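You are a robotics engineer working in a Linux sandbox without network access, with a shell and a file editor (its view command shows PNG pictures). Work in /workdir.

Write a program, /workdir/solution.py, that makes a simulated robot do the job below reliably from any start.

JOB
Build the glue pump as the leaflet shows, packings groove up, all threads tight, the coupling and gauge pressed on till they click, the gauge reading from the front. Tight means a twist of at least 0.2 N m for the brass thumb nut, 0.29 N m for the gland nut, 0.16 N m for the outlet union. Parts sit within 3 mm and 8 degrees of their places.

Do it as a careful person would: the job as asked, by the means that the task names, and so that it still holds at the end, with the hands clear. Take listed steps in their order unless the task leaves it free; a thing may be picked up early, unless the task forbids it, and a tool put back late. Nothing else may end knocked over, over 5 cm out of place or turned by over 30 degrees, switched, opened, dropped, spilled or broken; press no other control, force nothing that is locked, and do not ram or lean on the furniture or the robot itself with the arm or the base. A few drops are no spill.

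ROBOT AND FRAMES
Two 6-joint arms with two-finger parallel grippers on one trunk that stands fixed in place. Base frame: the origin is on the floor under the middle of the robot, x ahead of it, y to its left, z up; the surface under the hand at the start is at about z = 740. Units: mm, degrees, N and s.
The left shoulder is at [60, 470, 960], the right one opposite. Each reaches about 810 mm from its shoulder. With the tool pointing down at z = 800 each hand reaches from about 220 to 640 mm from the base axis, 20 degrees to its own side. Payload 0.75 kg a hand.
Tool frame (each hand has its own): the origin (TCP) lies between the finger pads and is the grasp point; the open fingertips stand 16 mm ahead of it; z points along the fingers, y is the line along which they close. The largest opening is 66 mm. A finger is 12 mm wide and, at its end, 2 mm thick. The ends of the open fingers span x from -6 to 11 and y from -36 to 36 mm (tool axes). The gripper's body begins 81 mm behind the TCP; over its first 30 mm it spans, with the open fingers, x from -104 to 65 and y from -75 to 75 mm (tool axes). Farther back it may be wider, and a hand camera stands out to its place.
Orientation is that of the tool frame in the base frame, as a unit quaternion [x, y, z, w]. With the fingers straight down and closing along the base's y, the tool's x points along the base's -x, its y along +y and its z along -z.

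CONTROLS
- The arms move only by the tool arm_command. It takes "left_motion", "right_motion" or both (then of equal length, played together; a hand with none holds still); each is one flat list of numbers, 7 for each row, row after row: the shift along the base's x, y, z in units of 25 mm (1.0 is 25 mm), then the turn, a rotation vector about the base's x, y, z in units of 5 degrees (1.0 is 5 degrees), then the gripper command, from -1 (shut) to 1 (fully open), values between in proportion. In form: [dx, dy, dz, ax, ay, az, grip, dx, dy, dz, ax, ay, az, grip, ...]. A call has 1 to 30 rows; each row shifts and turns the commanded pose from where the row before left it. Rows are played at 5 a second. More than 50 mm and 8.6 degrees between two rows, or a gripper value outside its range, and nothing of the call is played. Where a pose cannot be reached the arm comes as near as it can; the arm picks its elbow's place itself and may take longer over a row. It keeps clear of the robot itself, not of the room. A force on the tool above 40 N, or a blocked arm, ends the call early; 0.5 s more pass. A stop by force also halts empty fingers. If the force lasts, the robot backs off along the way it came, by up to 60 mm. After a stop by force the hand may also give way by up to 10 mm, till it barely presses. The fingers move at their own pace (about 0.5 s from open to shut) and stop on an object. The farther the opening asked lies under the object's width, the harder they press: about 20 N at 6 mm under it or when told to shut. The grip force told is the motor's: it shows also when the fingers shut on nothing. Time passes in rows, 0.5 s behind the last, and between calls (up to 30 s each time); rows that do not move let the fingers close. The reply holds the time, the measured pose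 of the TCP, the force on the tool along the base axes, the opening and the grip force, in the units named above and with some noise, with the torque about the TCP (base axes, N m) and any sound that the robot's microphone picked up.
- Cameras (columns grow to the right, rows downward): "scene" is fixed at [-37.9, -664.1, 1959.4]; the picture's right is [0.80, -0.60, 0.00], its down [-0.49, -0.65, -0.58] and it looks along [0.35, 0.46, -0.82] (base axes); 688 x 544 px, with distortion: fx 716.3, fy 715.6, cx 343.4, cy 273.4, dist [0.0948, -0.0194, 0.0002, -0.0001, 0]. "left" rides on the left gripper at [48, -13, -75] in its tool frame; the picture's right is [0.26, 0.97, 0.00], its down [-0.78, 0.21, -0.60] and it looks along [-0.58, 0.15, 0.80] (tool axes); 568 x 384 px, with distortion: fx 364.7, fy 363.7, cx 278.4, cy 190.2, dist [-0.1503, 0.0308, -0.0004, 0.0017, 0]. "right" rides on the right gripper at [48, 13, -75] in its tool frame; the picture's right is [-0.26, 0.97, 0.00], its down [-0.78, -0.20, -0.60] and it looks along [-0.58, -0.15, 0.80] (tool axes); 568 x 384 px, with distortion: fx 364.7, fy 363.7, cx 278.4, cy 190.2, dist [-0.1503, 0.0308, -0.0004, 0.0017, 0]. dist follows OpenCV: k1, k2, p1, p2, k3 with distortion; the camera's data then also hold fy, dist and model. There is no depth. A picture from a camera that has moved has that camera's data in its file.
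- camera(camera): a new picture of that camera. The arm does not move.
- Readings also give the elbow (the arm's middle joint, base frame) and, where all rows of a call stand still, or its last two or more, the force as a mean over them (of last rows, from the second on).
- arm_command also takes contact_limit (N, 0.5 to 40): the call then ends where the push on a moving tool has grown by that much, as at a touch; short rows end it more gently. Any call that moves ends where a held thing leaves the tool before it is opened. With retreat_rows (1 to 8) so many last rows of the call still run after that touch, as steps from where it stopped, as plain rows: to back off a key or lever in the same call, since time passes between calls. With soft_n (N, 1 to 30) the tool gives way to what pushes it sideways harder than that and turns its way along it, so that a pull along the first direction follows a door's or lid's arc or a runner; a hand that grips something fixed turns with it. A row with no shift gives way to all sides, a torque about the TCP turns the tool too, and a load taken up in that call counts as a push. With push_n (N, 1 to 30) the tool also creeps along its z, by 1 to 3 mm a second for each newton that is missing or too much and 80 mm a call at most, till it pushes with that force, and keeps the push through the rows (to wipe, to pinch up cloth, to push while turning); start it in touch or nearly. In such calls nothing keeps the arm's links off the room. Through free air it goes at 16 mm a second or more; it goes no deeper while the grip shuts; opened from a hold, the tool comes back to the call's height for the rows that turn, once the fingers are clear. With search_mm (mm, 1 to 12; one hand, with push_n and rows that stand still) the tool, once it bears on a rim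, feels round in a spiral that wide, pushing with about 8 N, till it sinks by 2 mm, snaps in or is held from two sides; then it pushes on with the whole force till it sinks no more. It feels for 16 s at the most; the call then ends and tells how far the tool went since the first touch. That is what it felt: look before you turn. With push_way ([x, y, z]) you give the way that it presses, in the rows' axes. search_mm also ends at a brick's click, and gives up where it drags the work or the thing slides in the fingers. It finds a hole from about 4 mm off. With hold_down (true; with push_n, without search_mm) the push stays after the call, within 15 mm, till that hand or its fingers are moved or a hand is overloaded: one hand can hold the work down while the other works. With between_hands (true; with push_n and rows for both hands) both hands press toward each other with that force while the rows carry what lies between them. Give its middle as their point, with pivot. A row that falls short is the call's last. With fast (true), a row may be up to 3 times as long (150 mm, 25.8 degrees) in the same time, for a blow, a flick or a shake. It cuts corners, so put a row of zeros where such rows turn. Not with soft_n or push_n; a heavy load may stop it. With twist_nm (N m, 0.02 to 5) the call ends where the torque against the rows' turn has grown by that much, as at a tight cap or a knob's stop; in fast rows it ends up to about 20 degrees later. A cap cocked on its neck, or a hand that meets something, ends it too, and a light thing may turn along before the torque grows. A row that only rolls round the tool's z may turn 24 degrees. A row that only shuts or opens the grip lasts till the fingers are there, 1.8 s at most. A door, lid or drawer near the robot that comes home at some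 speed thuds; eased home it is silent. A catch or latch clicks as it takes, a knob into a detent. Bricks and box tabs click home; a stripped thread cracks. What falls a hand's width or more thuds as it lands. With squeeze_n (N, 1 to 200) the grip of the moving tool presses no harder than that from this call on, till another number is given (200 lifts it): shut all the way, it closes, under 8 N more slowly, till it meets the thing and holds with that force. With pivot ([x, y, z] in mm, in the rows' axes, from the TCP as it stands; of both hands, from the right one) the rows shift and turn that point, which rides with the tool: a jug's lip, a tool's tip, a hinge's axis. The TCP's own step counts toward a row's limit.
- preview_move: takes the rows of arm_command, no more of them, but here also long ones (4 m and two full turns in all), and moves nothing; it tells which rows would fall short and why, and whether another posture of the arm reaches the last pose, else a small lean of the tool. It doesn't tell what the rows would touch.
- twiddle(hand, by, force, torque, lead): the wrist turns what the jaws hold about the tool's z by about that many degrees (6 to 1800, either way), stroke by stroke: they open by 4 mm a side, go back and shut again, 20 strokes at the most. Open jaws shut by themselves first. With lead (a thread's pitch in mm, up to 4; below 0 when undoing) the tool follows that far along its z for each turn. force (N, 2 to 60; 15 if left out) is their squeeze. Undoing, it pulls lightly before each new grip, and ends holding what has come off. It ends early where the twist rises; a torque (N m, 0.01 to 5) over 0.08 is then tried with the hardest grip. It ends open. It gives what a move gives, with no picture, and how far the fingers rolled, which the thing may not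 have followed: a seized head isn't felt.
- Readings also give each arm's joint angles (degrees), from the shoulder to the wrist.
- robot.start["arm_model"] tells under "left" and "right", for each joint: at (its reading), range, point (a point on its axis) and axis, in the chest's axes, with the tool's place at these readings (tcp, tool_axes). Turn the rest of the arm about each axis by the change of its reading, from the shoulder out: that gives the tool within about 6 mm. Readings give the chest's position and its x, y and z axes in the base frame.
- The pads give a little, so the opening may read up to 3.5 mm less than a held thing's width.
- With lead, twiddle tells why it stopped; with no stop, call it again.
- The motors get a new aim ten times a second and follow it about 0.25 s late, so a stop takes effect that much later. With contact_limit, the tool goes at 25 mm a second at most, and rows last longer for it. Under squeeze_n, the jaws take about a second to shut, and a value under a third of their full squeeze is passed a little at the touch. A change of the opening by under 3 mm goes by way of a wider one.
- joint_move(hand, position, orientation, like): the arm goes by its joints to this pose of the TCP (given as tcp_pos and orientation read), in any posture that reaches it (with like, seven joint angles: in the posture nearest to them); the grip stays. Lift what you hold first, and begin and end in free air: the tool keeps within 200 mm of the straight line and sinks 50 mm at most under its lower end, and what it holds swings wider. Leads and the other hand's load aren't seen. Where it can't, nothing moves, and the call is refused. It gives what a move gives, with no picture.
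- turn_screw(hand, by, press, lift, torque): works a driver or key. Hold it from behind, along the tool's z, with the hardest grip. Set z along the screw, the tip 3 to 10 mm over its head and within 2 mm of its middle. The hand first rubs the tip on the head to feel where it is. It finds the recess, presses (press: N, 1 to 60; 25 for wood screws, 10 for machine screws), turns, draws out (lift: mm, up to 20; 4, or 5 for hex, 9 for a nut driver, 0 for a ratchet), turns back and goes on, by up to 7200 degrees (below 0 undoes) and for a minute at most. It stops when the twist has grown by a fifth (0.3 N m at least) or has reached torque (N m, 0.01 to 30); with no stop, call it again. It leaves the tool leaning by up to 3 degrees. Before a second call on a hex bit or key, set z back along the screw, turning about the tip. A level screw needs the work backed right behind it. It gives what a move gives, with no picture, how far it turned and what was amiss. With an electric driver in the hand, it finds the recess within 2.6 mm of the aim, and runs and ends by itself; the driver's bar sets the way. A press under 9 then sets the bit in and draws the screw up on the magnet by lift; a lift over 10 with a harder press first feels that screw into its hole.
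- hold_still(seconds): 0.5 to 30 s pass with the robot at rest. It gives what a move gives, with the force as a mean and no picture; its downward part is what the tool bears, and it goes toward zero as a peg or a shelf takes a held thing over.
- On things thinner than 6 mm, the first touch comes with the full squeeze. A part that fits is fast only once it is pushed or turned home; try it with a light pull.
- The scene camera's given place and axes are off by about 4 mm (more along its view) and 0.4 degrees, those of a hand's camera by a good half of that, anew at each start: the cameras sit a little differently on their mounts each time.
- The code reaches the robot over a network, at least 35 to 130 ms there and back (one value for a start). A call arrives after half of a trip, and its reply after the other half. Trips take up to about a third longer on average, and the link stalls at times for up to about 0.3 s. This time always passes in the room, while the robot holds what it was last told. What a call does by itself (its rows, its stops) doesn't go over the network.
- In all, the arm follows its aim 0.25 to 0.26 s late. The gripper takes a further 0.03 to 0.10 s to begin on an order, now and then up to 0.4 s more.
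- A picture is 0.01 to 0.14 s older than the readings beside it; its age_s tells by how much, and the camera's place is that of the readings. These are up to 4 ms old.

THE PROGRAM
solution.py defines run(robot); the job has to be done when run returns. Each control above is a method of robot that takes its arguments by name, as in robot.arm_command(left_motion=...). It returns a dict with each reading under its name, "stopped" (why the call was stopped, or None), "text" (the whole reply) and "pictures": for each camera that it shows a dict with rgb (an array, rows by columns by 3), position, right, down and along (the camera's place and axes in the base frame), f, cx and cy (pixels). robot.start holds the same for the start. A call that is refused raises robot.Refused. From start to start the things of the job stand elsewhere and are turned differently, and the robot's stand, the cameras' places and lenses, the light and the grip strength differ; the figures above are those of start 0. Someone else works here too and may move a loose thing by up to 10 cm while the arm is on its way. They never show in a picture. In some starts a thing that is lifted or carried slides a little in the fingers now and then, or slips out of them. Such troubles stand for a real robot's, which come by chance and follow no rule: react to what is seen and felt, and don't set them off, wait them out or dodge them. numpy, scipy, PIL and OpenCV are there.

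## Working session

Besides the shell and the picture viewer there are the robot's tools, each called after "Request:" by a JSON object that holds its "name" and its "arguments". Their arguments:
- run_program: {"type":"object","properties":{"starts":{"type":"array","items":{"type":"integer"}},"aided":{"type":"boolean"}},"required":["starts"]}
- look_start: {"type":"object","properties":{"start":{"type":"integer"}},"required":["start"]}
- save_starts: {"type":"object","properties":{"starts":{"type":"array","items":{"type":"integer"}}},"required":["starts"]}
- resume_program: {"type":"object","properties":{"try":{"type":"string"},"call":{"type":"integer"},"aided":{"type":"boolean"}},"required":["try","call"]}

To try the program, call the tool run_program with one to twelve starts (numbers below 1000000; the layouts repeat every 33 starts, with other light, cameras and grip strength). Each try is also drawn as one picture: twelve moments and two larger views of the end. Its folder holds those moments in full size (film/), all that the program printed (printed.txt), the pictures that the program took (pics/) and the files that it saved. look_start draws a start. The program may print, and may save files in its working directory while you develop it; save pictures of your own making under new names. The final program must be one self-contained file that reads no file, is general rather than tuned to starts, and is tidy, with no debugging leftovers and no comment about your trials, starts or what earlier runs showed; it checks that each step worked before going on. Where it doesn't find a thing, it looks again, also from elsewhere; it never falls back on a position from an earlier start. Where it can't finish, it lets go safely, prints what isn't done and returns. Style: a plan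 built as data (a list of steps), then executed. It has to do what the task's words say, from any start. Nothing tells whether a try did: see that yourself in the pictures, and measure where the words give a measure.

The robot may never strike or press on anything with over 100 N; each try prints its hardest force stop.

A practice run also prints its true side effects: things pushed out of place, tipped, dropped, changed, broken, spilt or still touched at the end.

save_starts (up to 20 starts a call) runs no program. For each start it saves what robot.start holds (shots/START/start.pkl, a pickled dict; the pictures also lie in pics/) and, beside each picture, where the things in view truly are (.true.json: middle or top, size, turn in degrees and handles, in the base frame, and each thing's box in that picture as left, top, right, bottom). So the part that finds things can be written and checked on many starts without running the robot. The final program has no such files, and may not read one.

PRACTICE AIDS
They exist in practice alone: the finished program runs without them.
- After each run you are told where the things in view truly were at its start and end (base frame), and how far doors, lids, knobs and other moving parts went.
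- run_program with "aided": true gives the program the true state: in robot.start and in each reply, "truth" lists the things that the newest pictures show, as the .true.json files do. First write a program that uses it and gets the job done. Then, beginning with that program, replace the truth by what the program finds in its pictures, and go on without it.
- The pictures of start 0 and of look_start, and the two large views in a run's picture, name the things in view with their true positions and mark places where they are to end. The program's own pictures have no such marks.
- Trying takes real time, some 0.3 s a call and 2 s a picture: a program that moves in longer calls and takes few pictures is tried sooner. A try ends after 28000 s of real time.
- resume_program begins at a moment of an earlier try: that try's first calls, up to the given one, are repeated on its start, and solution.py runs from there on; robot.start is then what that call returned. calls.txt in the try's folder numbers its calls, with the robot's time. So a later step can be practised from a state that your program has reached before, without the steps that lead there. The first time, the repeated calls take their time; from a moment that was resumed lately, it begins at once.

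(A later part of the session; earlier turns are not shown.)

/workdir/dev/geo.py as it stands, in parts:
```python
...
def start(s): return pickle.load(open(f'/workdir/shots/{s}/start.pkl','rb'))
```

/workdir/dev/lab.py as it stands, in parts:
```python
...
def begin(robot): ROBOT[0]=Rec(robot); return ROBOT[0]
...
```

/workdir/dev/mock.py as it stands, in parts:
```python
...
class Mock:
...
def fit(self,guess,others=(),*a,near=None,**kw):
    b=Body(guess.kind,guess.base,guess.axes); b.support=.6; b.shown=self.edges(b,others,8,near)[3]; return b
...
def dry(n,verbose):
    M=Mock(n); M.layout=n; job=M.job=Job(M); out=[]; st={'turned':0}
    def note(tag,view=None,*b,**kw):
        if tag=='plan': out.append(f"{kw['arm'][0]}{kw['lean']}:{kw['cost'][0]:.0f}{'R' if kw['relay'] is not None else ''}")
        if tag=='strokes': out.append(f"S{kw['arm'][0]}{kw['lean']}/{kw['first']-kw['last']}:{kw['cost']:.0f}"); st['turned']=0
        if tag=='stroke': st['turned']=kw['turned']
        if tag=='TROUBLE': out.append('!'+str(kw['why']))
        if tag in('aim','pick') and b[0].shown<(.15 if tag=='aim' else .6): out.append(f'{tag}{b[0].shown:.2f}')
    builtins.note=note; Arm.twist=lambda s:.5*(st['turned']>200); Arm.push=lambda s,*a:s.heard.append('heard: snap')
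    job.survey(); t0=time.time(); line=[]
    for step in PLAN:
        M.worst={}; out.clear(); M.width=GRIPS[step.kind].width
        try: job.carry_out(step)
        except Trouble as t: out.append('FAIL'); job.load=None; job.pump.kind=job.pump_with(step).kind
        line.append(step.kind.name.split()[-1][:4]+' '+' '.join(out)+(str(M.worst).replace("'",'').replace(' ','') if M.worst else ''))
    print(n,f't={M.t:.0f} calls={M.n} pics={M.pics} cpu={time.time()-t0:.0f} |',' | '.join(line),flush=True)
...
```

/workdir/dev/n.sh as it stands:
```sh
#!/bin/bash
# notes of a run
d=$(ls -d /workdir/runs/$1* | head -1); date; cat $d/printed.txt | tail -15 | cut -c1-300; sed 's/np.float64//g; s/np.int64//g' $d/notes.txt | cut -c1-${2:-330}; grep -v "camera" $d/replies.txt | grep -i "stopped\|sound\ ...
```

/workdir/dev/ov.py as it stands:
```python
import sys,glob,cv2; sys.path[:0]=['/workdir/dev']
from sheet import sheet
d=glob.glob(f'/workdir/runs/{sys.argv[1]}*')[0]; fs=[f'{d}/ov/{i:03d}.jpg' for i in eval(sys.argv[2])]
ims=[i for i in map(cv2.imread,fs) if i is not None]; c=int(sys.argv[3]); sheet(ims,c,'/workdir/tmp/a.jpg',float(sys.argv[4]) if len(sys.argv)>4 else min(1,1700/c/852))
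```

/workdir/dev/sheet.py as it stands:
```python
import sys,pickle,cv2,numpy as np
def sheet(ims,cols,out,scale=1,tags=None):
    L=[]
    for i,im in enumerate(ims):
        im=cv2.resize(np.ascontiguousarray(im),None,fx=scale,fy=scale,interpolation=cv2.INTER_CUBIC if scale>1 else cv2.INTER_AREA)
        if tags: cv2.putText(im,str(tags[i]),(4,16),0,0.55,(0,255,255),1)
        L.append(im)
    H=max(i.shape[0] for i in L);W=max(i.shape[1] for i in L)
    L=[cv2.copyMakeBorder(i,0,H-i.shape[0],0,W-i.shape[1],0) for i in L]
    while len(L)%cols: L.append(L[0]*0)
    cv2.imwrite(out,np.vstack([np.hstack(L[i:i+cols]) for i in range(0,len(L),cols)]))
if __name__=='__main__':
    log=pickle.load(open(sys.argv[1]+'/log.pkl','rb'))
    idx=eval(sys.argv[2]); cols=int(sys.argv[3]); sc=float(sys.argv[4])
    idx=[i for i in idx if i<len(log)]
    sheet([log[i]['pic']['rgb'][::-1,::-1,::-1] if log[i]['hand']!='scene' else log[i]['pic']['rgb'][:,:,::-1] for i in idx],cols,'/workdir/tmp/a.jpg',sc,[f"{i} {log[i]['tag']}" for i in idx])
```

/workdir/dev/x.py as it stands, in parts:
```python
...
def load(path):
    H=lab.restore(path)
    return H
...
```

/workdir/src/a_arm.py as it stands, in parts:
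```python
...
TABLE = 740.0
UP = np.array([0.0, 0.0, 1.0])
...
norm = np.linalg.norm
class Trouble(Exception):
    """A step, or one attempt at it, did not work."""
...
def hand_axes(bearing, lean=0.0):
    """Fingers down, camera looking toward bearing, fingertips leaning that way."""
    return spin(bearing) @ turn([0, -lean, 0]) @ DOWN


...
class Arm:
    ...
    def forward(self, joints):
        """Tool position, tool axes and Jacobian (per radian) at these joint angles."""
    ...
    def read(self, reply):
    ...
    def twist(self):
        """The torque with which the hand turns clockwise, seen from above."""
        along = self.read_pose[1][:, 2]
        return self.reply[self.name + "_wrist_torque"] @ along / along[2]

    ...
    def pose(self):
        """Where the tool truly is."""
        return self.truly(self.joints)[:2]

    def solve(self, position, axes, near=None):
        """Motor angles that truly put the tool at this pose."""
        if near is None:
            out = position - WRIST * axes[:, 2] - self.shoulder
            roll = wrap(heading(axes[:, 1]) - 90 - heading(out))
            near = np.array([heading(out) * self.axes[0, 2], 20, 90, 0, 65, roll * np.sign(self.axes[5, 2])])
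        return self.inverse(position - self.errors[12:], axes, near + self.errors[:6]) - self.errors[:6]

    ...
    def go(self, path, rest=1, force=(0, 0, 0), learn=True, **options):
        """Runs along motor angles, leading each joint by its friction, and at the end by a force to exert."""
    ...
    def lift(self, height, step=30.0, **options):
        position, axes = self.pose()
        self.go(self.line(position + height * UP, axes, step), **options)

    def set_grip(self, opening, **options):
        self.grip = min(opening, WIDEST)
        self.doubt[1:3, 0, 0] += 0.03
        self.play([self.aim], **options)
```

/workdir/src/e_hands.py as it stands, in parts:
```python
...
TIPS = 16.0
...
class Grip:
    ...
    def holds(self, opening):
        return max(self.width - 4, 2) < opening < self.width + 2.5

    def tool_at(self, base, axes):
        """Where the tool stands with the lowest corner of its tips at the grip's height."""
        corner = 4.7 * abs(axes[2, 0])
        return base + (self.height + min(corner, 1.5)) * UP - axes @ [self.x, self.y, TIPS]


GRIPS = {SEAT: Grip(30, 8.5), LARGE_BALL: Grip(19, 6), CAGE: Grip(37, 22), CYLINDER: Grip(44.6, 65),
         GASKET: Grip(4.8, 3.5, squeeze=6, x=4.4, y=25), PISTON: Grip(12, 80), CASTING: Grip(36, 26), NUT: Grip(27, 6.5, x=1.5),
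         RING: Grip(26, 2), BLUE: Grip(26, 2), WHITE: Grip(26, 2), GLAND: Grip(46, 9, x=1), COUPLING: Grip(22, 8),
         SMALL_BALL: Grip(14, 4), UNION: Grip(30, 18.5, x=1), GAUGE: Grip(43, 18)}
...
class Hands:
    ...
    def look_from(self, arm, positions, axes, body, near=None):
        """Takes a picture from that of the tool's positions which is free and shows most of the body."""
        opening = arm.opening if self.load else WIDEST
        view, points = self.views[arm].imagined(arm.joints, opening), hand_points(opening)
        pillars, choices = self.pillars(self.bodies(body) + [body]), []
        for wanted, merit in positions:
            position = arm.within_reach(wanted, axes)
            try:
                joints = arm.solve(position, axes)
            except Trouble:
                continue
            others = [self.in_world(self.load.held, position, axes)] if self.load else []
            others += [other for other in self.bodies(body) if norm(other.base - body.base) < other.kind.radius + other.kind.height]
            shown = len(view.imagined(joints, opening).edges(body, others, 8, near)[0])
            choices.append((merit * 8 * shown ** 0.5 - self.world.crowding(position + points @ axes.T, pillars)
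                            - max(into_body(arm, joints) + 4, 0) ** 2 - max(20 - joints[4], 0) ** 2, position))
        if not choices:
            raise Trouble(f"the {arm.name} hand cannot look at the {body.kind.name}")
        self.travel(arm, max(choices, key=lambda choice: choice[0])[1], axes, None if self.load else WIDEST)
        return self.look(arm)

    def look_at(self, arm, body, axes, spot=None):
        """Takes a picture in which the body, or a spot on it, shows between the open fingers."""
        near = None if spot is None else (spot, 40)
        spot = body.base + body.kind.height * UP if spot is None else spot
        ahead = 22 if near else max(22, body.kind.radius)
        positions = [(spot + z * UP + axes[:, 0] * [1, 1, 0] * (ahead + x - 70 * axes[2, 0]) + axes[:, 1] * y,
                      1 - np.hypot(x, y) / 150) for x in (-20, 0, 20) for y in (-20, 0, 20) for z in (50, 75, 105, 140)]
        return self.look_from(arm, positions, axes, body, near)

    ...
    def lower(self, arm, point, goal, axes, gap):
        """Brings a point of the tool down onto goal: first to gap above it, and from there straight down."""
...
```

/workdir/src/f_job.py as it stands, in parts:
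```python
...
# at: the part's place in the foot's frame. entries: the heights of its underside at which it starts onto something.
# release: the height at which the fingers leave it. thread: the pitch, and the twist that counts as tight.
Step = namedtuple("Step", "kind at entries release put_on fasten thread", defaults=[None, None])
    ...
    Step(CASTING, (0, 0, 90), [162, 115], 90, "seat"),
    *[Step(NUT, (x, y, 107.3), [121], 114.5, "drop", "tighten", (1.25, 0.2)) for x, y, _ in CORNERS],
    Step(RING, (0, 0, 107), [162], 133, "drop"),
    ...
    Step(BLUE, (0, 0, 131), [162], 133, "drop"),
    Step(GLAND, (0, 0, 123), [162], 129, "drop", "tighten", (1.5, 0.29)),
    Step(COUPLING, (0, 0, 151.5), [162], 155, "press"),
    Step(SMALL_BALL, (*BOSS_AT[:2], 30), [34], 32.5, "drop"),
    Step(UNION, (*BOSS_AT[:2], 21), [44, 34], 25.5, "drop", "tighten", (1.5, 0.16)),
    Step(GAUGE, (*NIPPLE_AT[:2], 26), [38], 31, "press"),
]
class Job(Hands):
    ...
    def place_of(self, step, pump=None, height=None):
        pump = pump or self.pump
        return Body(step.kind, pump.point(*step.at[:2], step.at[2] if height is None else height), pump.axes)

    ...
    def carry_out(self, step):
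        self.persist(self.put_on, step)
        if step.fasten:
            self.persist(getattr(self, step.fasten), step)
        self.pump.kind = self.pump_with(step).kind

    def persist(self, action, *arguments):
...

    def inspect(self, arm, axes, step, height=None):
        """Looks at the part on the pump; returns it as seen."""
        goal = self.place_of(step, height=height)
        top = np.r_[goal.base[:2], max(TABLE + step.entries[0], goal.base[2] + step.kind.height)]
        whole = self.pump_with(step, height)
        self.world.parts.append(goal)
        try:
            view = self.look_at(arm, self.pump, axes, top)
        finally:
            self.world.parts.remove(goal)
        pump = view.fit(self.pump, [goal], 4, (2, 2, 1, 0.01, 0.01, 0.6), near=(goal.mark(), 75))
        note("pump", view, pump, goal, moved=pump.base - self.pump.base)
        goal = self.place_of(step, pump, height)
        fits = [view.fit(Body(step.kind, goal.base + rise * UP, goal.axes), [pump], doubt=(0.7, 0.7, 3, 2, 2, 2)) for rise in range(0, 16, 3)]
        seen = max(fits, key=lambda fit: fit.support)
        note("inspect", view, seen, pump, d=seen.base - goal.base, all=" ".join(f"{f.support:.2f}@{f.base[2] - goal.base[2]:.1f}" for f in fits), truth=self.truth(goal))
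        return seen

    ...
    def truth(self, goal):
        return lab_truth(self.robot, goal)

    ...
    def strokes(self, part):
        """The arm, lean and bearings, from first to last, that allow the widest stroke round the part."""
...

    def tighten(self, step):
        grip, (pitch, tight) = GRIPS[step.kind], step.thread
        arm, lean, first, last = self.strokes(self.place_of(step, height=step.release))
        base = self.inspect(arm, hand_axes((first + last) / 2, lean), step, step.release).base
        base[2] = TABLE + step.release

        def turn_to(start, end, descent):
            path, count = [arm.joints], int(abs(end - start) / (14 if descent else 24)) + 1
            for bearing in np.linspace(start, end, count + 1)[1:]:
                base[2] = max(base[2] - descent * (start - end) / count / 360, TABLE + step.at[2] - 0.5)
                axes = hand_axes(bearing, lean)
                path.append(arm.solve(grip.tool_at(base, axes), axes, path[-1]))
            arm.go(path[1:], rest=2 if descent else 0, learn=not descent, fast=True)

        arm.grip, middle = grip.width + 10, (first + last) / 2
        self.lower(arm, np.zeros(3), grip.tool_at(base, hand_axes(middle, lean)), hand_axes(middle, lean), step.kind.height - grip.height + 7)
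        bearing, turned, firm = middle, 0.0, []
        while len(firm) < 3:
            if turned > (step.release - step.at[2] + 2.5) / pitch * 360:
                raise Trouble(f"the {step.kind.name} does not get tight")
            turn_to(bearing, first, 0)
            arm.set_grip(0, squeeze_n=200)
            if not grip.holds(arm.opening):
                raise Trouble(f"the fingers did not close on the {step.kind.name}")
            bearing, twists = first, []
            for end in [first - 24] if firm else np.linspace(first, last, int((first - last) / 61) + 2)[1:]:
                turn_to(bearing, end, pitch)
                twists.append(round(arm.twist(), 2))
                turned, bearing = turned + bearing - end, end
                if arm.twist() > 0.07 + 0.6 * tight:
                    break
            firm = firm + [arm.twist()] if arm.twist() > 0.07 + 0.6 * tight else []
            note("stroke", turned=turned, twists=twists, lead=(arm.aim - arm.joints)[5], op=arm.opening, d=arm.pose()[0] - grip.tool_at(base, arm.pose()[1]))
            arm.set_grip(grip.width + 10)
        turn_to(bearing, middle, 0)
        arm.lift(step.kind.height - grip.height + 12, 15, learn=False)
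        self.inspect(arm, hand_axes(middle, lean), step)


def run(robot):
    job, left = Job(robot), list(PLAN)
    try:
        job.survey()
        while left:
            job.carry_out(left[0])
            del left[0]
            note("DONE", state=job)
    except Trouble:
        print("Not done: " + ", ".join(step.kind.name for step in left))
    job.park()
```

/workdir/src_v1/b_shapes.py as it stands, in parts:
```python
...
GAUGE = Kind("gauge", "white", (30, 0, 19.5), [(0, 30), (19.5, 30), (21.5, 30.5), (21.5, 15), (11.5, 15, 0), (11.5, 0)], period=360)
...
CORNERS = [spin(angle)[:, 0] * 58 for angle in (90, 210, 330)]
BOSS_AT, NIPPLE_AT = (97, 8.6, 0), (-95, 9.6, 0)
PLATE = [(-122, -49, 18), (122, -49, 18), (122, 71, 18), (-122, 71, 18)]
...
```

Request:
{"name": "resume_program", "arguments": {"try": "027_start19", "call": 653, "aided": true}}

```text
start 19: the program ran to its end; ended at 1355 s after 212 calls; force stops 1, the hardest at 40 N; side effects: none; picture: runs/028_start19/film.png
truly, at the start (base frame, mm): pump foot middle [397.0, 100.0, 800.0], turned -91.0 degrees; ceramic valve seat middle [217.0, 198.0, 748.0], turned -48.0 degrees; large steel ball middle [413.0, 657.0, 749.0], turned -103.0 degrees; brass ball cage middle [277.0, 220.0, 757.0], turned 3.0 degrees; pump cylinder middle [348.0, 336.0, 778.0], turned -75.0 degrees; orange gasket middle [452.0, 314.0, 744.0], turned 13.0 degrees; pump piston middle [291.0, 506.0, 790.0], turned 47.0 degrees; top casting middle [507.0, 471.0, 761.0], turned 124.0 degrees; support ring middle [539.0, -250.0, 744.0], turned -77.0 degrees; blue packing middle [403.0, -132.0, 744.0], turned -72.0 degrees; white packing middle [277.0, -245.0, 744.0], turned -116.0 degrees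; blue packing middle [341.0, -83.0, 744.0], turned -111.0 degrees; small steel ball middle [490.0, 175.0, 747.0], turned 104.0 degrees; brass thumb nut middle [247.0, -18.0, 747.0], turned -84.0 degrees; brass thumb nut middle [241.0, -141.0, 747.0], turned 16.0 degrees; brass thumb nut middle [297.0, -32.0, 747.0], turned 164.0 degrees
truly, at the end (base frame, mm): pump foot middle [396.0, 100.0, 800.0], turned -92.0 degrees; pump cylinder middle [383.0, 101.0, 798.0], turned -93.0 degrees; orange gasket middle [383.0, 101.0, 826.0], turned -11.0 degrees; top casting middle [376.0, 113.0, 851.0], turned 28.0 degrees; brass thumb nut middle [247.0, -18.0, 747.0], turned -84.0 degrees; brass thumb nut middle [241.0, -141.0, 747.0], turned 16.0 degrees; gland nut middle [383.0, 100.0, 874.0], turned -112.0 degrees; red rod coupling middle [382.0, 100.0, 904.0], turned -161.0 degrees; outlet union middle [391.0, 3.0, 783.0], turned -78.0 degrees; pressure gauge middle [396.0, 197.0, 781.0], turned -95.0 degrees; ball holder middle [267.0, 355.0, 746.0], turned -90.0 degrees
```

```bash
cd /workdir && bash dev/n.sh 028 230 | grep -v " trim "; cat tmp/m2.txt
```

```text
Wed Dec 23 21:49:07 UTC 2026
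655 strokes  cost=85.97 arm=right lean=29 first=120 last=48
659 pump [pump [379.0 109.1 739.9] s0.48 v0.49] [outlet union [387.2   5.5 765.5] s0.00 v0.00] moved=[-1.4  6.5 -0.1] #1
659 inspect [outlet union [385.4  11.9 765.7] s0.14 v1.00] [pump [379.0 109.1 739.9] s0.48 v0.49] d=[-0.3 -0.1  0.2] all=0.14@0.2 0.14@1.8 0.14@5.5 0.12@8.7 0.09@12.2 0.09@15.0 truth=union(392,3,47 t0 y-78) #2
666 stroke  turned=72.00 twists=[(-0.1), (-0.1)] lead=0.21 op=28.90 d=[ 6.9 -0.4  0.7]
671 stroke  turned=144.00 twists=[(-0.11), (-0.11)] lead=0.36 op=29.40 d=[ 6.8 -0.8 -0.1]
676 stroke  turned=216.00 twists=[(-0.13), (-0.1)] lead=0.48 op=29.10 d=[ 7.0 -0.4  0.5]
681 stroke  turned=288.00 twists=[(-0.09), (-0.11)] lead=0.11 op=29.10 d=[ 6.4 -1.4  0.0]
686 stroke  turned=360.00 twists=[(-0.07), (-0.08)] lead=0.55 op=29.30 d=[ 7.3 -0.3  0.6]
691 stroke  turned=432.00 twists=[(-0.09), (-0.09)] lead=0.93 op=29.30 d=[ 6.5 -1.3 -0.9]
696 stroke  turned=504.00 twists=[(-0.12), (-0.12)] lead=0.41 op=28.90 d=[ 7.1 -0.5  0.3]
701 stroke  turned=576.00 twists=[(-0.12), (-0.15)] lead=-0.05 op=29.30 d=[ 6.2 -1.3  0.6]
706 stroke  turned=648.00 twists=[(-0.09), (-0.13)] lead=0.17 op=29.30 d=[ 6.8 -0.9  0.4]
711 stroke  turned=720.00 twists=[(-0.11), (-0.18)] lead=-0.62 op=28.90 d=[ 6.7 -0.5  0.2]
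716 stroke  turned=792.00 twists=[(-0.07), (-0.1)] lead=0.16 op=29.10 d=[ 7.0 -0.5 -0.5]
721 stroke  turned=864.00 twists=[(-0.13), (-0.18)] lead=0.31 op=29.40 d=[ 6.4 -1.3  0.1]
726 stroke  turned=936.00 twists=[(-0.13), (-0.17)] lead=-1.22 op=28.70 d=[ 7.1 -0.3 -0.5]
731 stroke  turned=1008.00 twists=[(-0.1), (-0.13)] lead=-0.56 op=28.90 d=[ 6.5 -1.1 -0.9]
736 stroke  turned=1080.00 twists=[(-0.09), (-0.07)] lead=0.70 op=29.30 d=[ 7.1 -0.2  0.5]
740 stroke  turned=1116.00 twists=[(0.17)] lead=0.88 op=29.30 d=[ 3.2  1.3 -0.5]
744 stroke  turned=1140.00 twists=[(0.09)] lead=0.81 op=29.10 d=[ 1.5  1.9 -0.2]
748 stroke  turned=1176.00 twists=[(0.21)] lead=1.35 op=28.90 d=[ 2.8  0.7 -0.2]
752 stroke  turned=1200.00 twists=[(0.09)] lead=0.39 op=29.10 d=[ 1.2  2.2 -0.5]
756 stroke  turned=1236.00 twists=[(0.23)] lead=1.10 op=28.90 d=[ 2.6  0.3 -0.3]
760 stroke  turned=1260.00 twists=[(0.18)] lead=0.67 op=29.30 d=[ 1.3  0.8 -0.8]
764 stroke  turned=1284.00 twists=[(0.13)] lead=0.57 op=29.10 d=[ 1.3  2.0 -0.6]
768 stroke  turned=1320.00 twists=[(0.2)] lead=0.92 op=29.10 d=[ 2.6 -0.5 -0.1]
772 stroke  turned=1344.00 twists=[(0.11)] lead=0.07 op=29.10 d=[ 1.0  2.2 -0.2]
776 stroke  turned=1380.00 twists=[(0.23)] lead=1.25 op=28.90 d=[ 2.4  1.1 -0.5]
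780 stroke  turned=1404.00 twists=[(0.04)] lead=0.65 op=29.10 d=[ 1.1  1.6 -1.5]
784 stroke  turned=1440.00 twists=[(0.31)] lead=1.33 op=28.90 d=[ 2.5 -0.1 -0.9]
788 stroke  turned=1464.00 twists=[(0.12)] lead=0.59 op=29.10 d=[ 0.8  1.6 -0.9]
792 stroke  turned=1500.00 twists=[(0.36)] lead=1.40 op=28.90 d=[ 2.3  0.1 -0.6]
796 stroke  turned=1524.00 twists=[(0.19)] lead=0.89 op=29.10 d=[ 0.6  1.9 -0.4]
800 stroke  turned=1548.00 twists=[(0.2)] lead=0.89 op=29.30 d=[ 0.8 -0.2 -1.2]
807 pump [pump [379.9 107.7 740.7] s0.37 v0.53] [outlet union [387.2   5.5 761.0] s0.00 v0.00] moved=[-0.5  5.1  0.7] #3
807 inspect [outlet union [387.4  10.1 761.5] s0.17 v1.00] [pump [379.9 107.7 740.7] s0.37 v0.53] d=[ 0.2 -0.5 -0.2] all=0.17@-0.2 0.15@4.3 0.17@4.8 0.12@9.6 0.11@12.1 0.10@15.1 truth=union(391,3,43 t0 y-78) #4
807 DONE  step=18 clock=1245.30
807 plan  kind=gauge arm=right lean=0 cost=((36.892306382989176), (24), (24)) relay=[270.0  50.0 740.0] least=38.62
811 pick [gauge [ 463.1 -194.3  740.0] s0.41 v1.00] moved=[0.4 0.6 0.0] yaw=7.00 #5
815 grip  opening=42.80 force=21.10 miss=[-0.9 -1.4  0.3]
826 plan  kind=gauge arm=left lean=0 cost=((1.7258214007755504), (120), (120)) relay=None least=-23.27
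833 pick [gauge [270.7  50.4 740.0] s0.63 v1.00] moved=[0.7 0.4 0.0] yaw=-170.00 #6
838 grip  opening=42.60 force=21.30 miss=[0.1 0.2 0.1]
843 held [gauge [405.8 203.7 805.7] s0.55 v0.79] moved=[ 0.6  0.5 -0.2] tilt=[-0.3  0.0 -0.8] #7
843 aim [pump [380.6 105.4 740.0] s0.27 v0.79] [gauge [405.8 203.7 805.7] s0.00 v0.00] moved=[0.2 2.8 0.0] yaw=-0.02 #8
850 hover  d=[ 2.2 -1.4  6.3] F=[-4.4  2.5 -1.3] op=42.60
851 sunk  d=[-1.3 -0.6 -5.7] F=[-9.7  5.6  4.0] op=42.60
851 down  d=[-1.3 -0.6  1.3] F=[-9.7  5.6  4.0] op=42.60
852 press 3.0  d=[-1.4 -0.6  4.8] F=[ 3.9 -4.7  7.0] op=42.60
853 press 5.5  d=[-1.7 -0.4  2.1] F=[ 3.0 -4.6  8.3] op=42.60
854 press 8.0  d=[-1.1 -0.8  0.7] F=[ 2.7 -6.3 15.1] op=42.60
855 pressed  truth=gauge(396,197,41 t1 y-95) heard=['heard: snap'] #9
862 pump [pump [381.9 102.3 739.9] s0.60 v0.42] [gauge [391.8 197.4 766.0] s0.00 v0.00] moved=[ 1.5 -0.4 -0.1] #10
862 inspect [gauge [393.2 197.5 765.5] s0.27 v1.00] [pump [381.9 102.3 739.9] s0.60 v0.42] d=[-0.2  0.4 -0.4] all=0.27@-0.4 0.27@1.7 0.20@4.7 0.19@7.5 0.17@11.8 0.16@14.4 truth=gauge(396,197,41 t0 y-95) #11
862 DONE  step=19 clock=1348.60
0 t=991 calls=611 pics=67 cpu=46 | seat l-12:49 | ball l-12:56 | cage l22:21 | cyli l22:17 | gask l-12:17 | pist l22:21 | cast l22:25 | nut r29:30 Sl0/180:33 | nut r8:6 Sr0/180:25 | nut r29:33 Sr36/36:139 | ring r29:29 | pack r22:22 | pack r22:22 | pack r22:21 | nut r-12:35 Sr22/84:69 | coup l-12:37 | ball l29:39 | unio r0:0R l29:36 Sl29/36:188{hit:1} | gaug l-12:14
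1 t=1090 calls=682 pics=72 cpu=55 | seat l-12:17 | ball l0:7 | cage l0:6 | cyli l-12:25 | gask l0:1 | pist l8:6 | cast l0:4 | nut l29:111 Sl8/108:52 | nut r0:8R l0:1 Sl0/180:18 | nut r22:26 Sl0/180:33 | ring r0:10R l8:6 | pack r43:148{table:0} | pack r8:2R l8:6 | pack r29:15R l8:6 | nut l0:5 Sl0/180:22 | coup r0:2R l8:7 | ball l0:0R r22:17 | unio r29:37 Sr22/48:99 | gaug l0:3
2 t=1101 calls=667 pics=71 cpu=51 | seat l-12:12 | ball l-12:19 | cage l-12:25 | cyli l0:0 | gask l0:0 | pist l0:0 | cast l15:17 | nut r0:9R l8:10 Sl0/156:31 | nut r36:83R l0:0 Sl0/180:19 | nut r22:11R l0:0 Sl0/180:19 | ring r36:67R l0:0 | pack l22:21 | pack r15:12R l0:0 | pack r43:65{table:0} | nut r43:62 Sl0/180:26 | coup l0:1 | ball l0:2 | unio r22:23 Sl0/60:68 | gaug l0:3
3 t=1059 calls=632 pics=69 cpu=50 | seat l-12:29 | ball l-12:15 | cage l-12:47 | cyli l8:7 | gask l0:5 | pist l8:12 | cast l8:10 | nut r29:13R l15:15 Sl8/96:69 | nut r36:32 Sl0/180:27 | nut r15:21 Sr22/108:62 | ring l15:11 | pack r36:32 | pack r36:32 | pack r36:32 | nut r29:33 Sl0/180:44 | coup r36:34 | ball r22:22 | unio l0:1R r22:23 Sr29/48:122 | gaug r8:1R l0:3
4 t=1127 calls=698 pics=73 cpu=59 | seat l-12:21 | ball l0:1 | cage l0:7 | cyli l-12:35 | gask l0:1 | pist l0:0 | cast l0:1 | nut l0:1 Sl0/144:24 | nut l8:11 Sl0/180:19 | nut r22:3R l0:0 Sl0/180:19 | ring r0:12R l0:3 | pack r8:1R l0:3 | pack r22:4R l0:0 | pack l15:17 | nut r0:7R l0:1 Sl0/180:19 | coup l0:0 | ball l0:10 | unio r29:17R l0:8 Sl0/60:64 | gaug r0:7R l0:2
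6 t=1221 calls=740 pics=75 cpu=60 | seat l-12:29{hit:2} | ball r8:1R l-12:18 | cage l8:12 | cyli l8:7 | gask l0:5 | pist l15:11 | cast l8:12 | nut r22:23 Sl8/96:71 | nut r0:0R l22:20 Sl15/108:78{hit:0} | nut r29:16R l0:0 Sl0/180:19 | ring r29:21R l8:9 | pack r0:2R l8:10 | pack r0:0R l15:11 | pack r0:0R l15:11 | nut r22:7R l15:11 Sl0/180:35 | coup l-12:29 | ball r0:1R l0:6 | unio l36:88 Sl15/108:52{hit:1} | gaug r43:125
7 t=1158 calls=682 pics=72 cpu=73 | seat l-12:12 | ball r0:0R l0:6 | cage l8:12 | cyli l0:0 | gask l0:0 | pist l-12:18 | cast l0:1 | nut r43:165 Sl0/168:43 | nut r0:1R l8:7 Sl0/180:19 | nut r15:20 Sl0/180:29 | ring r36:33 | pack r36:37 | pack r36:33 | pack r36:34 | nut r-12:5R l0:3 Sl0/180:19 | coup r36:36 | ball l-12:5R r15:12 | unio l43:24R r-12:15 Sr22/72:79 | gaug r-12:5R l0:3
8 t=1144 calls=685 pics=72 cpu=67 | seat l-12:15 | ball l0:2 | cage l-12:22 | cyli l0:0 | gask l0:1 | pist l0:0 | cast l0:4 | nut l15:12 Sl0/180:18 | nut l8:9 Sl0/132:32 | nut r0:25R l0:0 Sl0/180:19 | ring r43:101R l0:0{table:0} | pack l29:57{hit:3} | pack r0:25R l0:0 | pack r0:25R l0:0 | nut r0:56R l0:0 Sl0/180:19 | coup l0:1 | ball l8:8 | unio r0:21R l0:1 Sl15/96:55{hit:1} | gaug l-12:86{hit:0}
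9 t=1190 calls=737 pics=75 cpu=62 | seat l-12:12 | ball l0:11 | cage l0:11 | cyli l0:1 | gask l0:0 | pist l0:0 | cast l36:38 | nut l8:7 Sl0/180:22 | nut r0:1R l8:6 Sl0/132:26 | nut r8:1R l0:1 Sl0/180:18 | ring r29:40R l0:2 | pack r0:3R l8:6 | pack r0:2R l8:6 | pack r0:2R l8:6 | nut r15:2R l0:1 Sl0/180:18 | coup r0:2R l8:6 | ball l0:2 | unio r0:0R l0:6 Sl-12/84:52 | gaug l-12:115
10 t=1065 calls=619 pics=65 cpu=50 | seat l0:38R r22:50 | ball l0:39R r22:38 | cage l43:107{hit:7} | cyli r22:19 | gask l0:0R r22:19 | pist l43:39 pick0.32 aim0.00 | cast l43:43 aim0.12 | nut r15:3R l29:29 Sl36/72:86 | nut r8:10 Sr0/180:38 | nut r29:28 Sr36/48:113 | ring r22:25 | pack r22:25 | pack r29:27 | pack r29:26 | nut l43:38 Sr29/84:84 | coup r29:28 | ball l0:0R r29:675 !no hand can move the small ball to its place r29:675 !no hand can move the small ball to its place r29:675 !no hand can move the small ball to its place r29:675 !no hand can move the small ball to its place FAIL | unio l-12:1R r43:482 !no hand can move the outlet union to its place r43:482 !no hand can move the outlet union to its place r43:482 !no hand can move the outlet union to its place r43:482 !no hand can move the outlet union to its place FAIL | gaug r-12:19
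11 t=1164 calls=716 pics=73 cpu=58 | seat l-12:34{hit:2} | ball l15:22 | cage l22:24 | cyli l8:9 | gask l0:7 | pist l-12:17 | cast l15:12 | nut l22:19 Sl8/84:92 | nut r22:8R l0:0 Sl0/180:18 | nut r29:30 Sl8/96:89 | ring r0:0R l15:11 | pack l29:30 | pack r0:0R l15:11 | pack r0:0R l15:12 | nut r0:0R l15:11 Sl0/180:42 | coup r0:0R l15:13 | ball l0:0R r29:41 | unio r36:42 Sr36/36:160 | gaug l0:3
12 t=1200 calls=737 pics=75 cpu=64 | seat l-12:11 | ball l29:59R l0:1{hit:1} | cage l0:5 | cyli l0:0 | gask l-12:12 | pist l0:0 | cast l0:1 | nut r15:2R l0:3 Sl0/180:23 | nut r8:1R l0:1 Sl0/180:18 | nut r29:30 Sl0/180:27 | ring r-12:6R l0:0 | pack l29:33 | pack r0:10R l0:3 | pack r0:10R l0:3 | nut r22:8R l0:0 Sl0/180:19 | coup r0:8R l0:2 | ball l0:35{body:0} | unio l0:27 Sl0/60:81 | gaug r0:6R l0:2
13 t=1151 calls=705 pics=73 cpu=60 | seat l-12:12 | ball l0:2 | cage l-12:24 | cyli l0:1 | gask l-12:10 | pist l0:0 | cast l22:20 | nut r8:1R l8:7 Sl0/144:32 | nut l29:33 Sl0/180:18 | nut r29:27 Sl0/180:27 | ring r0:3R l8:6 | pack r0:3R l8:6 | pack r0:3R l8:6 | pack r0:3R l8:6 | nut r8:2R l0:0 Sl0/180:19 | coup l8:10 | ball l-12:34 | unio l0:34 Sl0/60:90 | gaug r0:12R l0:2
14 t=1053 calls=626 pics=67 cpu=47 | seat l36:114{hit:0} | ball l36:120{hit:7} | cage l36:78{hit:1} | cyli l36:42 aim0.11 | gask l43:51{wall:5} | pist l43:39 pick0.32 aim0.00 | cast l43:82 | nut l43:130 Sl43/24:280{hit:2} | nut r43:43 Sl29/84:82 | nut r29:30 Sr29/84:74 | ring r36:39 | pack r36:39 | pack r36:41 | pack r43:41{table:0} | nut l36:40 Sl43/60:109 | coup l43:41 | ball r29:30 | unio r29:33 Sr36/36:143 | gaug l36:19R l22:29
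15 t=1009 calls=608 pics=68 cpu=52 | seat l-12:13 | ball l-12:17 | cage l8:11 | cyli l8:9 | gask l0:5 | pist l8:14 | cast l8:12 | nut l22:28 Sl15/48:112 | nut l22:21 Sl0/180:19 | nut r15:17 Sr15/108:57 | ring l-12:13 | pack r29:31 | pack r29:32 | pack r29:32 | nut r29:31 Sl0/180:48 | coup r36:33 | ball l-12:5R r8:10 | unio r-12:12 Sr22/72:74 | gaug r0:1R l0:7
16 t=1120 calls=685 pics=72 cpu=58 | seat l0:1R r22:67 | ball l0:0R r15:53 | cage l0:0R r22:29 | cyli l15:2R r22:20 | gask l0:0R r22:19 | pist l43:40 pick0.32 aim0.00 | cast l43:59 aim0.12 | nut l29:29 Sr15/120:60 | nut r15:20 Sr22/84:67 | nut r36:40 Sl43/72:110 | ring r22:24 | pack r22:25 | pack r22:26 | pack r29:26 | nut r22:25 Sr29/84:75 | coup l43:40 | ball l22:19 | unio r0:0R l22:16 Sl22/72:74 | gaug r8:8
```

```bash
cd /workdir && python3 dev/ov.py 028 "[1,2,4,7,9,11]" 2 && python3 - <<'E'
import sys; sys.path[:0]=['dev','src']
import pickle,lab
from f_job import *
class R: start=pickle.load(open('shots/19/start.pkl','rb'))
for h in('left','right'):
    a=Arm(R,h); p,ax,J=a.forward(a.joints); print(J[:,5],ax[:,2],a.limits.T)
E
```

```text
[ 0.0  0.1  0.0  0.0 -0.0  1.0] [-0.0  0.0 -1.0] [[-175.0 -104.0    2.0 -175.0 -105.0 -175.0]
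 [ 175.0   70.0  178.0  175.0  126.0  175.0]]
[ 0.0 -0.1  0.0 -0.0 -0.0 -1.0] [-0.0 -0.0 -1.0] [[-175.0 -104.0    2.0 -175.0 -105.0 -175.0]
 [ 175.0   70.0  178.0  175.0  126.0  175.0]]
```

View /workdir/tmp/a.jpg

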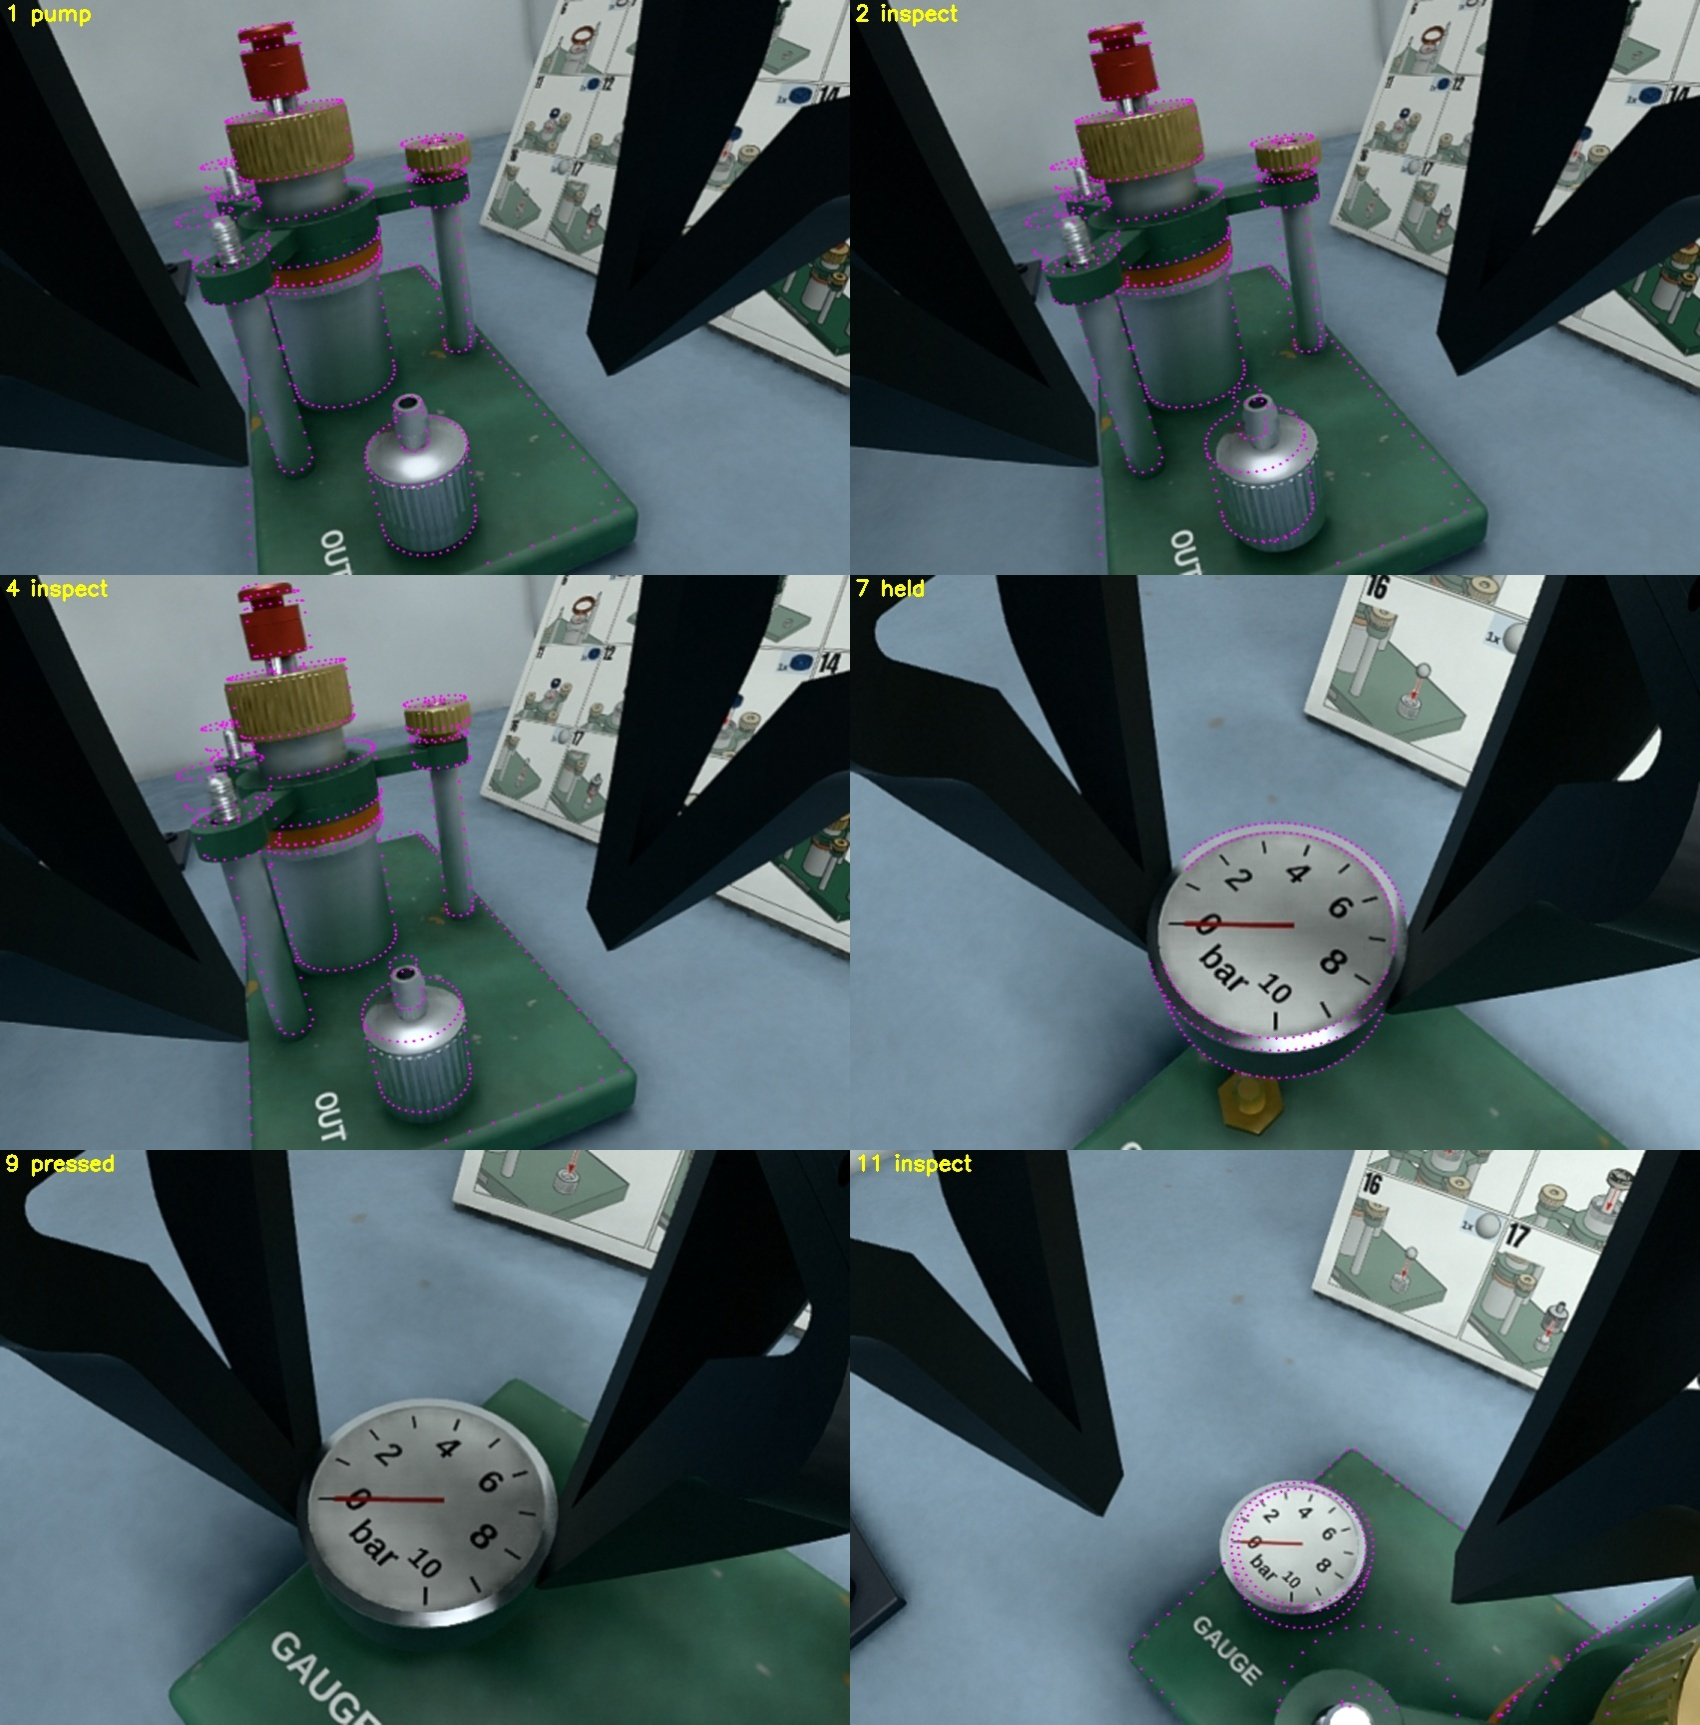

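```bash
cd /workdir && python3 - <<'E'
p='src/b_shapes.py'; s=open(p).read()
s=s.replace("BOSS_AT, NIPPLE_AT = (97, 8.6, 0), (-95, 9.6, 0)","BOSS_AT, NIPPLE_AT = (98, 10, 0), (-96, 10, 0)")
open(p,'w').write(s)
p='src/f_job.py'; s=open(p).read()
s=s.replace('(1.25, 0.2))','(6, 0.2))').replace('(1.5, 0.29))','(4, 0.29))').replace('21), [44, 34], 25.5, "drop", "tighten", (1.5, 0.16))','20.5), [44, 34], 25, "drop", "tighten", (3, 0.16))')
s=s.replace("thread: the pitch, and","thread: its turns, and").replace("Step(GAUGE, (*NIPPLE_AT[:2], 26), [38], 31,","Step(GAUGE, (*NIPPLE_AT[:2], 26), [38], 30,")
a=s.index("    def tighten("); b=s.index("def run(robot)")
s=s[:a]+'''    def tighten(self, step):
        """Screws the part down stroke by stroke, till the twist has risen or the pads have long slipped."""
        grip, (turns, tight) = GRIPS[step.kind], step.thread
        arm, lean, first, last = self.strokes(self.place_of(step, height=step.release))
        middle, goal = hand_axes((first + last) / 2, lean), self.place_of(step, height=step.release)
        view = self.look_at_pump(arm, middle, step, goal)
        seen = view.fit(goal, [self.pump], 6, (4, 4, 1.5, 1, 1, 1))
        note("nut", view, seen, self.pump, moved=seen.base - goal.base, truth=self.truth(goal))
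        if seen.support < 0.25:
            raise Trouble(f"the {step.kind.name} is not on its thread")
        base, bearing, free, rises = seen.base, (first + last) / 2, {}, []
        descent = (step.release - step.at[2]) / turns / 360

        def turn_to(end, holding):
            path, count = [arm.joints], int(abs(end - bearing) / (14 if holding else 24)) + 1
            for between in np.linspace(bearing, end, count + 1)[1:]:
                self.turned += holding * (bearing - end) / count
                base[2] = TABLE + max(step.release - descent * self.turned, step.at[2])
                axes = hand_axes(between, lean)
                path.append(arm.solve(grip.tool_at(base, axes), axes, path[-1]))
            arm.go(path[1:], rest=2 * holding, learn=not holding, fast=True)
            return end

        def centre():
            position, axes = arm.pose()
            base[:2] += axes[:2, 1] * ((position + TIPS * axes[:, 2] - base)[:2] @ axes[:2, 1])

        arm.grip, base[2] = grip.width + 10, TABLE + max(step.release - descent * self.turned, step.at[2])
        self.lower(arm, np.zeros(3), grip.tool_at(base, middle), middle, step.kind.height - grip.height + 7)
        while (len(rises) < 3 or max(rises) < tight) and self.turned < 400 * turns + 360:
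            bearing = turn_to(first, False)
            arm.set_grip(0, squeeze_n=200)
            if not grip.holds(arm.opening):
                raise Trouble(f"the fingers did not close on the {step.kind.name}")
            centre()
            closing_in, twists = self.turned > 360 * turns - 2 * (first - last) - 30, []
            for end in np.linspace(first, last, (first - last + 8) // 30 + 1 if closing_in else 3)[1:]:
                bearing = turn_to(end, True)
                rise = arm.twist() - free.setdefault(end, arm.twist())
                twists.append(f"{arm.twist():.2f}/{rise:.2f}")
                if rise > max(0.6 * tight, 0.12) and self.turned > 340 * turns:
                    rises.append(rise)
                    break
                centre()
            note("stroke", turned=self.turned, twists=" ".join(twists), op=arm.opening, d=arm.pose()[0] - grip.tool_at(base, arm.pose()[1]), c=base - seen.base * 0 - goal.base)
            arm.set_grip(grip.width + 10)
        turn_to((first + last) / 2, False)
        arm.lift(step.kind.height - grip.height + 12, 15, learn=False)
        note("tightened", rises=np.round(rises, 2).tolist(), turned=self.turned)
        self.inspect(arm, middle, step)


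'''+s[b:]
s=s.replace('''        if step.fasten:
            self.persist(''','''        if step.fasten:
            self.turned = 0.0
            self.persist(''')
a=s.index("    def inspect("); b=s.index("        pump = view.fit(self.pump, [goal], 4")
s=s[:a]+'''    def look_at_pump(self, arm, axes, step, goal):
        top = np.r_[goal.base[:2], max(TABLE + step.entries[0], goal.base[2] + step.kind.height)]
        self.world.parts.append(goal)
        try:
            return self.look_at(arm, goal, axes, top)
        finally:
            self.world.parts.remove(goal)

    def inspect(self, arm, axes, step, height=None):
        """Looks at the part on the pump; returns it as seen."""
        goal = self.place_of(step, height=height)
        view = self.look_at_pump(arm, axes, step, goal)
'''+s[b:]
open(p,'w').write(s)
p='src/e_hands.py'; s=open(p).read()
s=s.replace('''        near = None if spot is None else (spot, 40)
        spot = body.base + body.kind.height * UP if spot is None else spot
        ahead = 22 if near else max(22, body.kind.radius)
''','''        spot = body.base + body.kind.height * UP if spot is None else spot
        ahead = max(22, body.kind.radius)
''').replace("return self.look_from(arm, positions, axes, body, near)","return self.look_from(arm, positions, axes, body)").replace('''"""Takes a picture in which the body, or a spot on it, shows between the open fingers."""''','''"""Takes a picture of the body from above a spot, its top unless given."""''')
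s=s.replace("if norm(other.base - body.base) < other.kind.radius + other.kind.height]","if norm((other.base - body.base)[:2]) < other.kind.radius + other.kind.height]")
open(p,'w').write(s)
E
cat > solution.py <<'E'
import sys; sys.path[:0]=['/workdir/dev','/workdir/src']
import lab, f_job
def run(robot): f_job.run(lab.begin(robot))
E
export OMP_NUM_THREADS=1 OPENBLAS_NUM_THREADS=1; sed -i "s/Arm.twist=lambda s:.5\*(st\['turned'\]>200)/Arm.twist=lambda s:.5*(job.turned>1400)/" dev/mock.py; timeout 300 python3 dev/mock.py 3; free -m; df -h /workdir | tail -1
```

```text
3 t=1589 calls=1016 pics=69 cpu=52 | seat l-12:29 | ball l-12:15 | cage l-12:47 | cyli l8:7 | gask l0:5 | pist l8:12 | cast l8:10 | nut r29:13R l15:15 Sl8/96:69{hit:0} | nut r36:32 Sl0/180:27 | nut r15:21 Sr22/108:62 | ring l15:11 | pack r36:32 | pack r36:32 | pack r36:32 | nut r29:33 Sl0/180:44 | coup r36:34 | ball r22:22 | unio l0:1R r22:20 Sr29/48:124 | gaug r8:1R l0:3
               total        used        free      shared  buff/cache   available
Mem:            3984         340        3608          13         256        3644
Swap:              0           0           0
/dev/vda        252G  2.5G   79G   4% /
```

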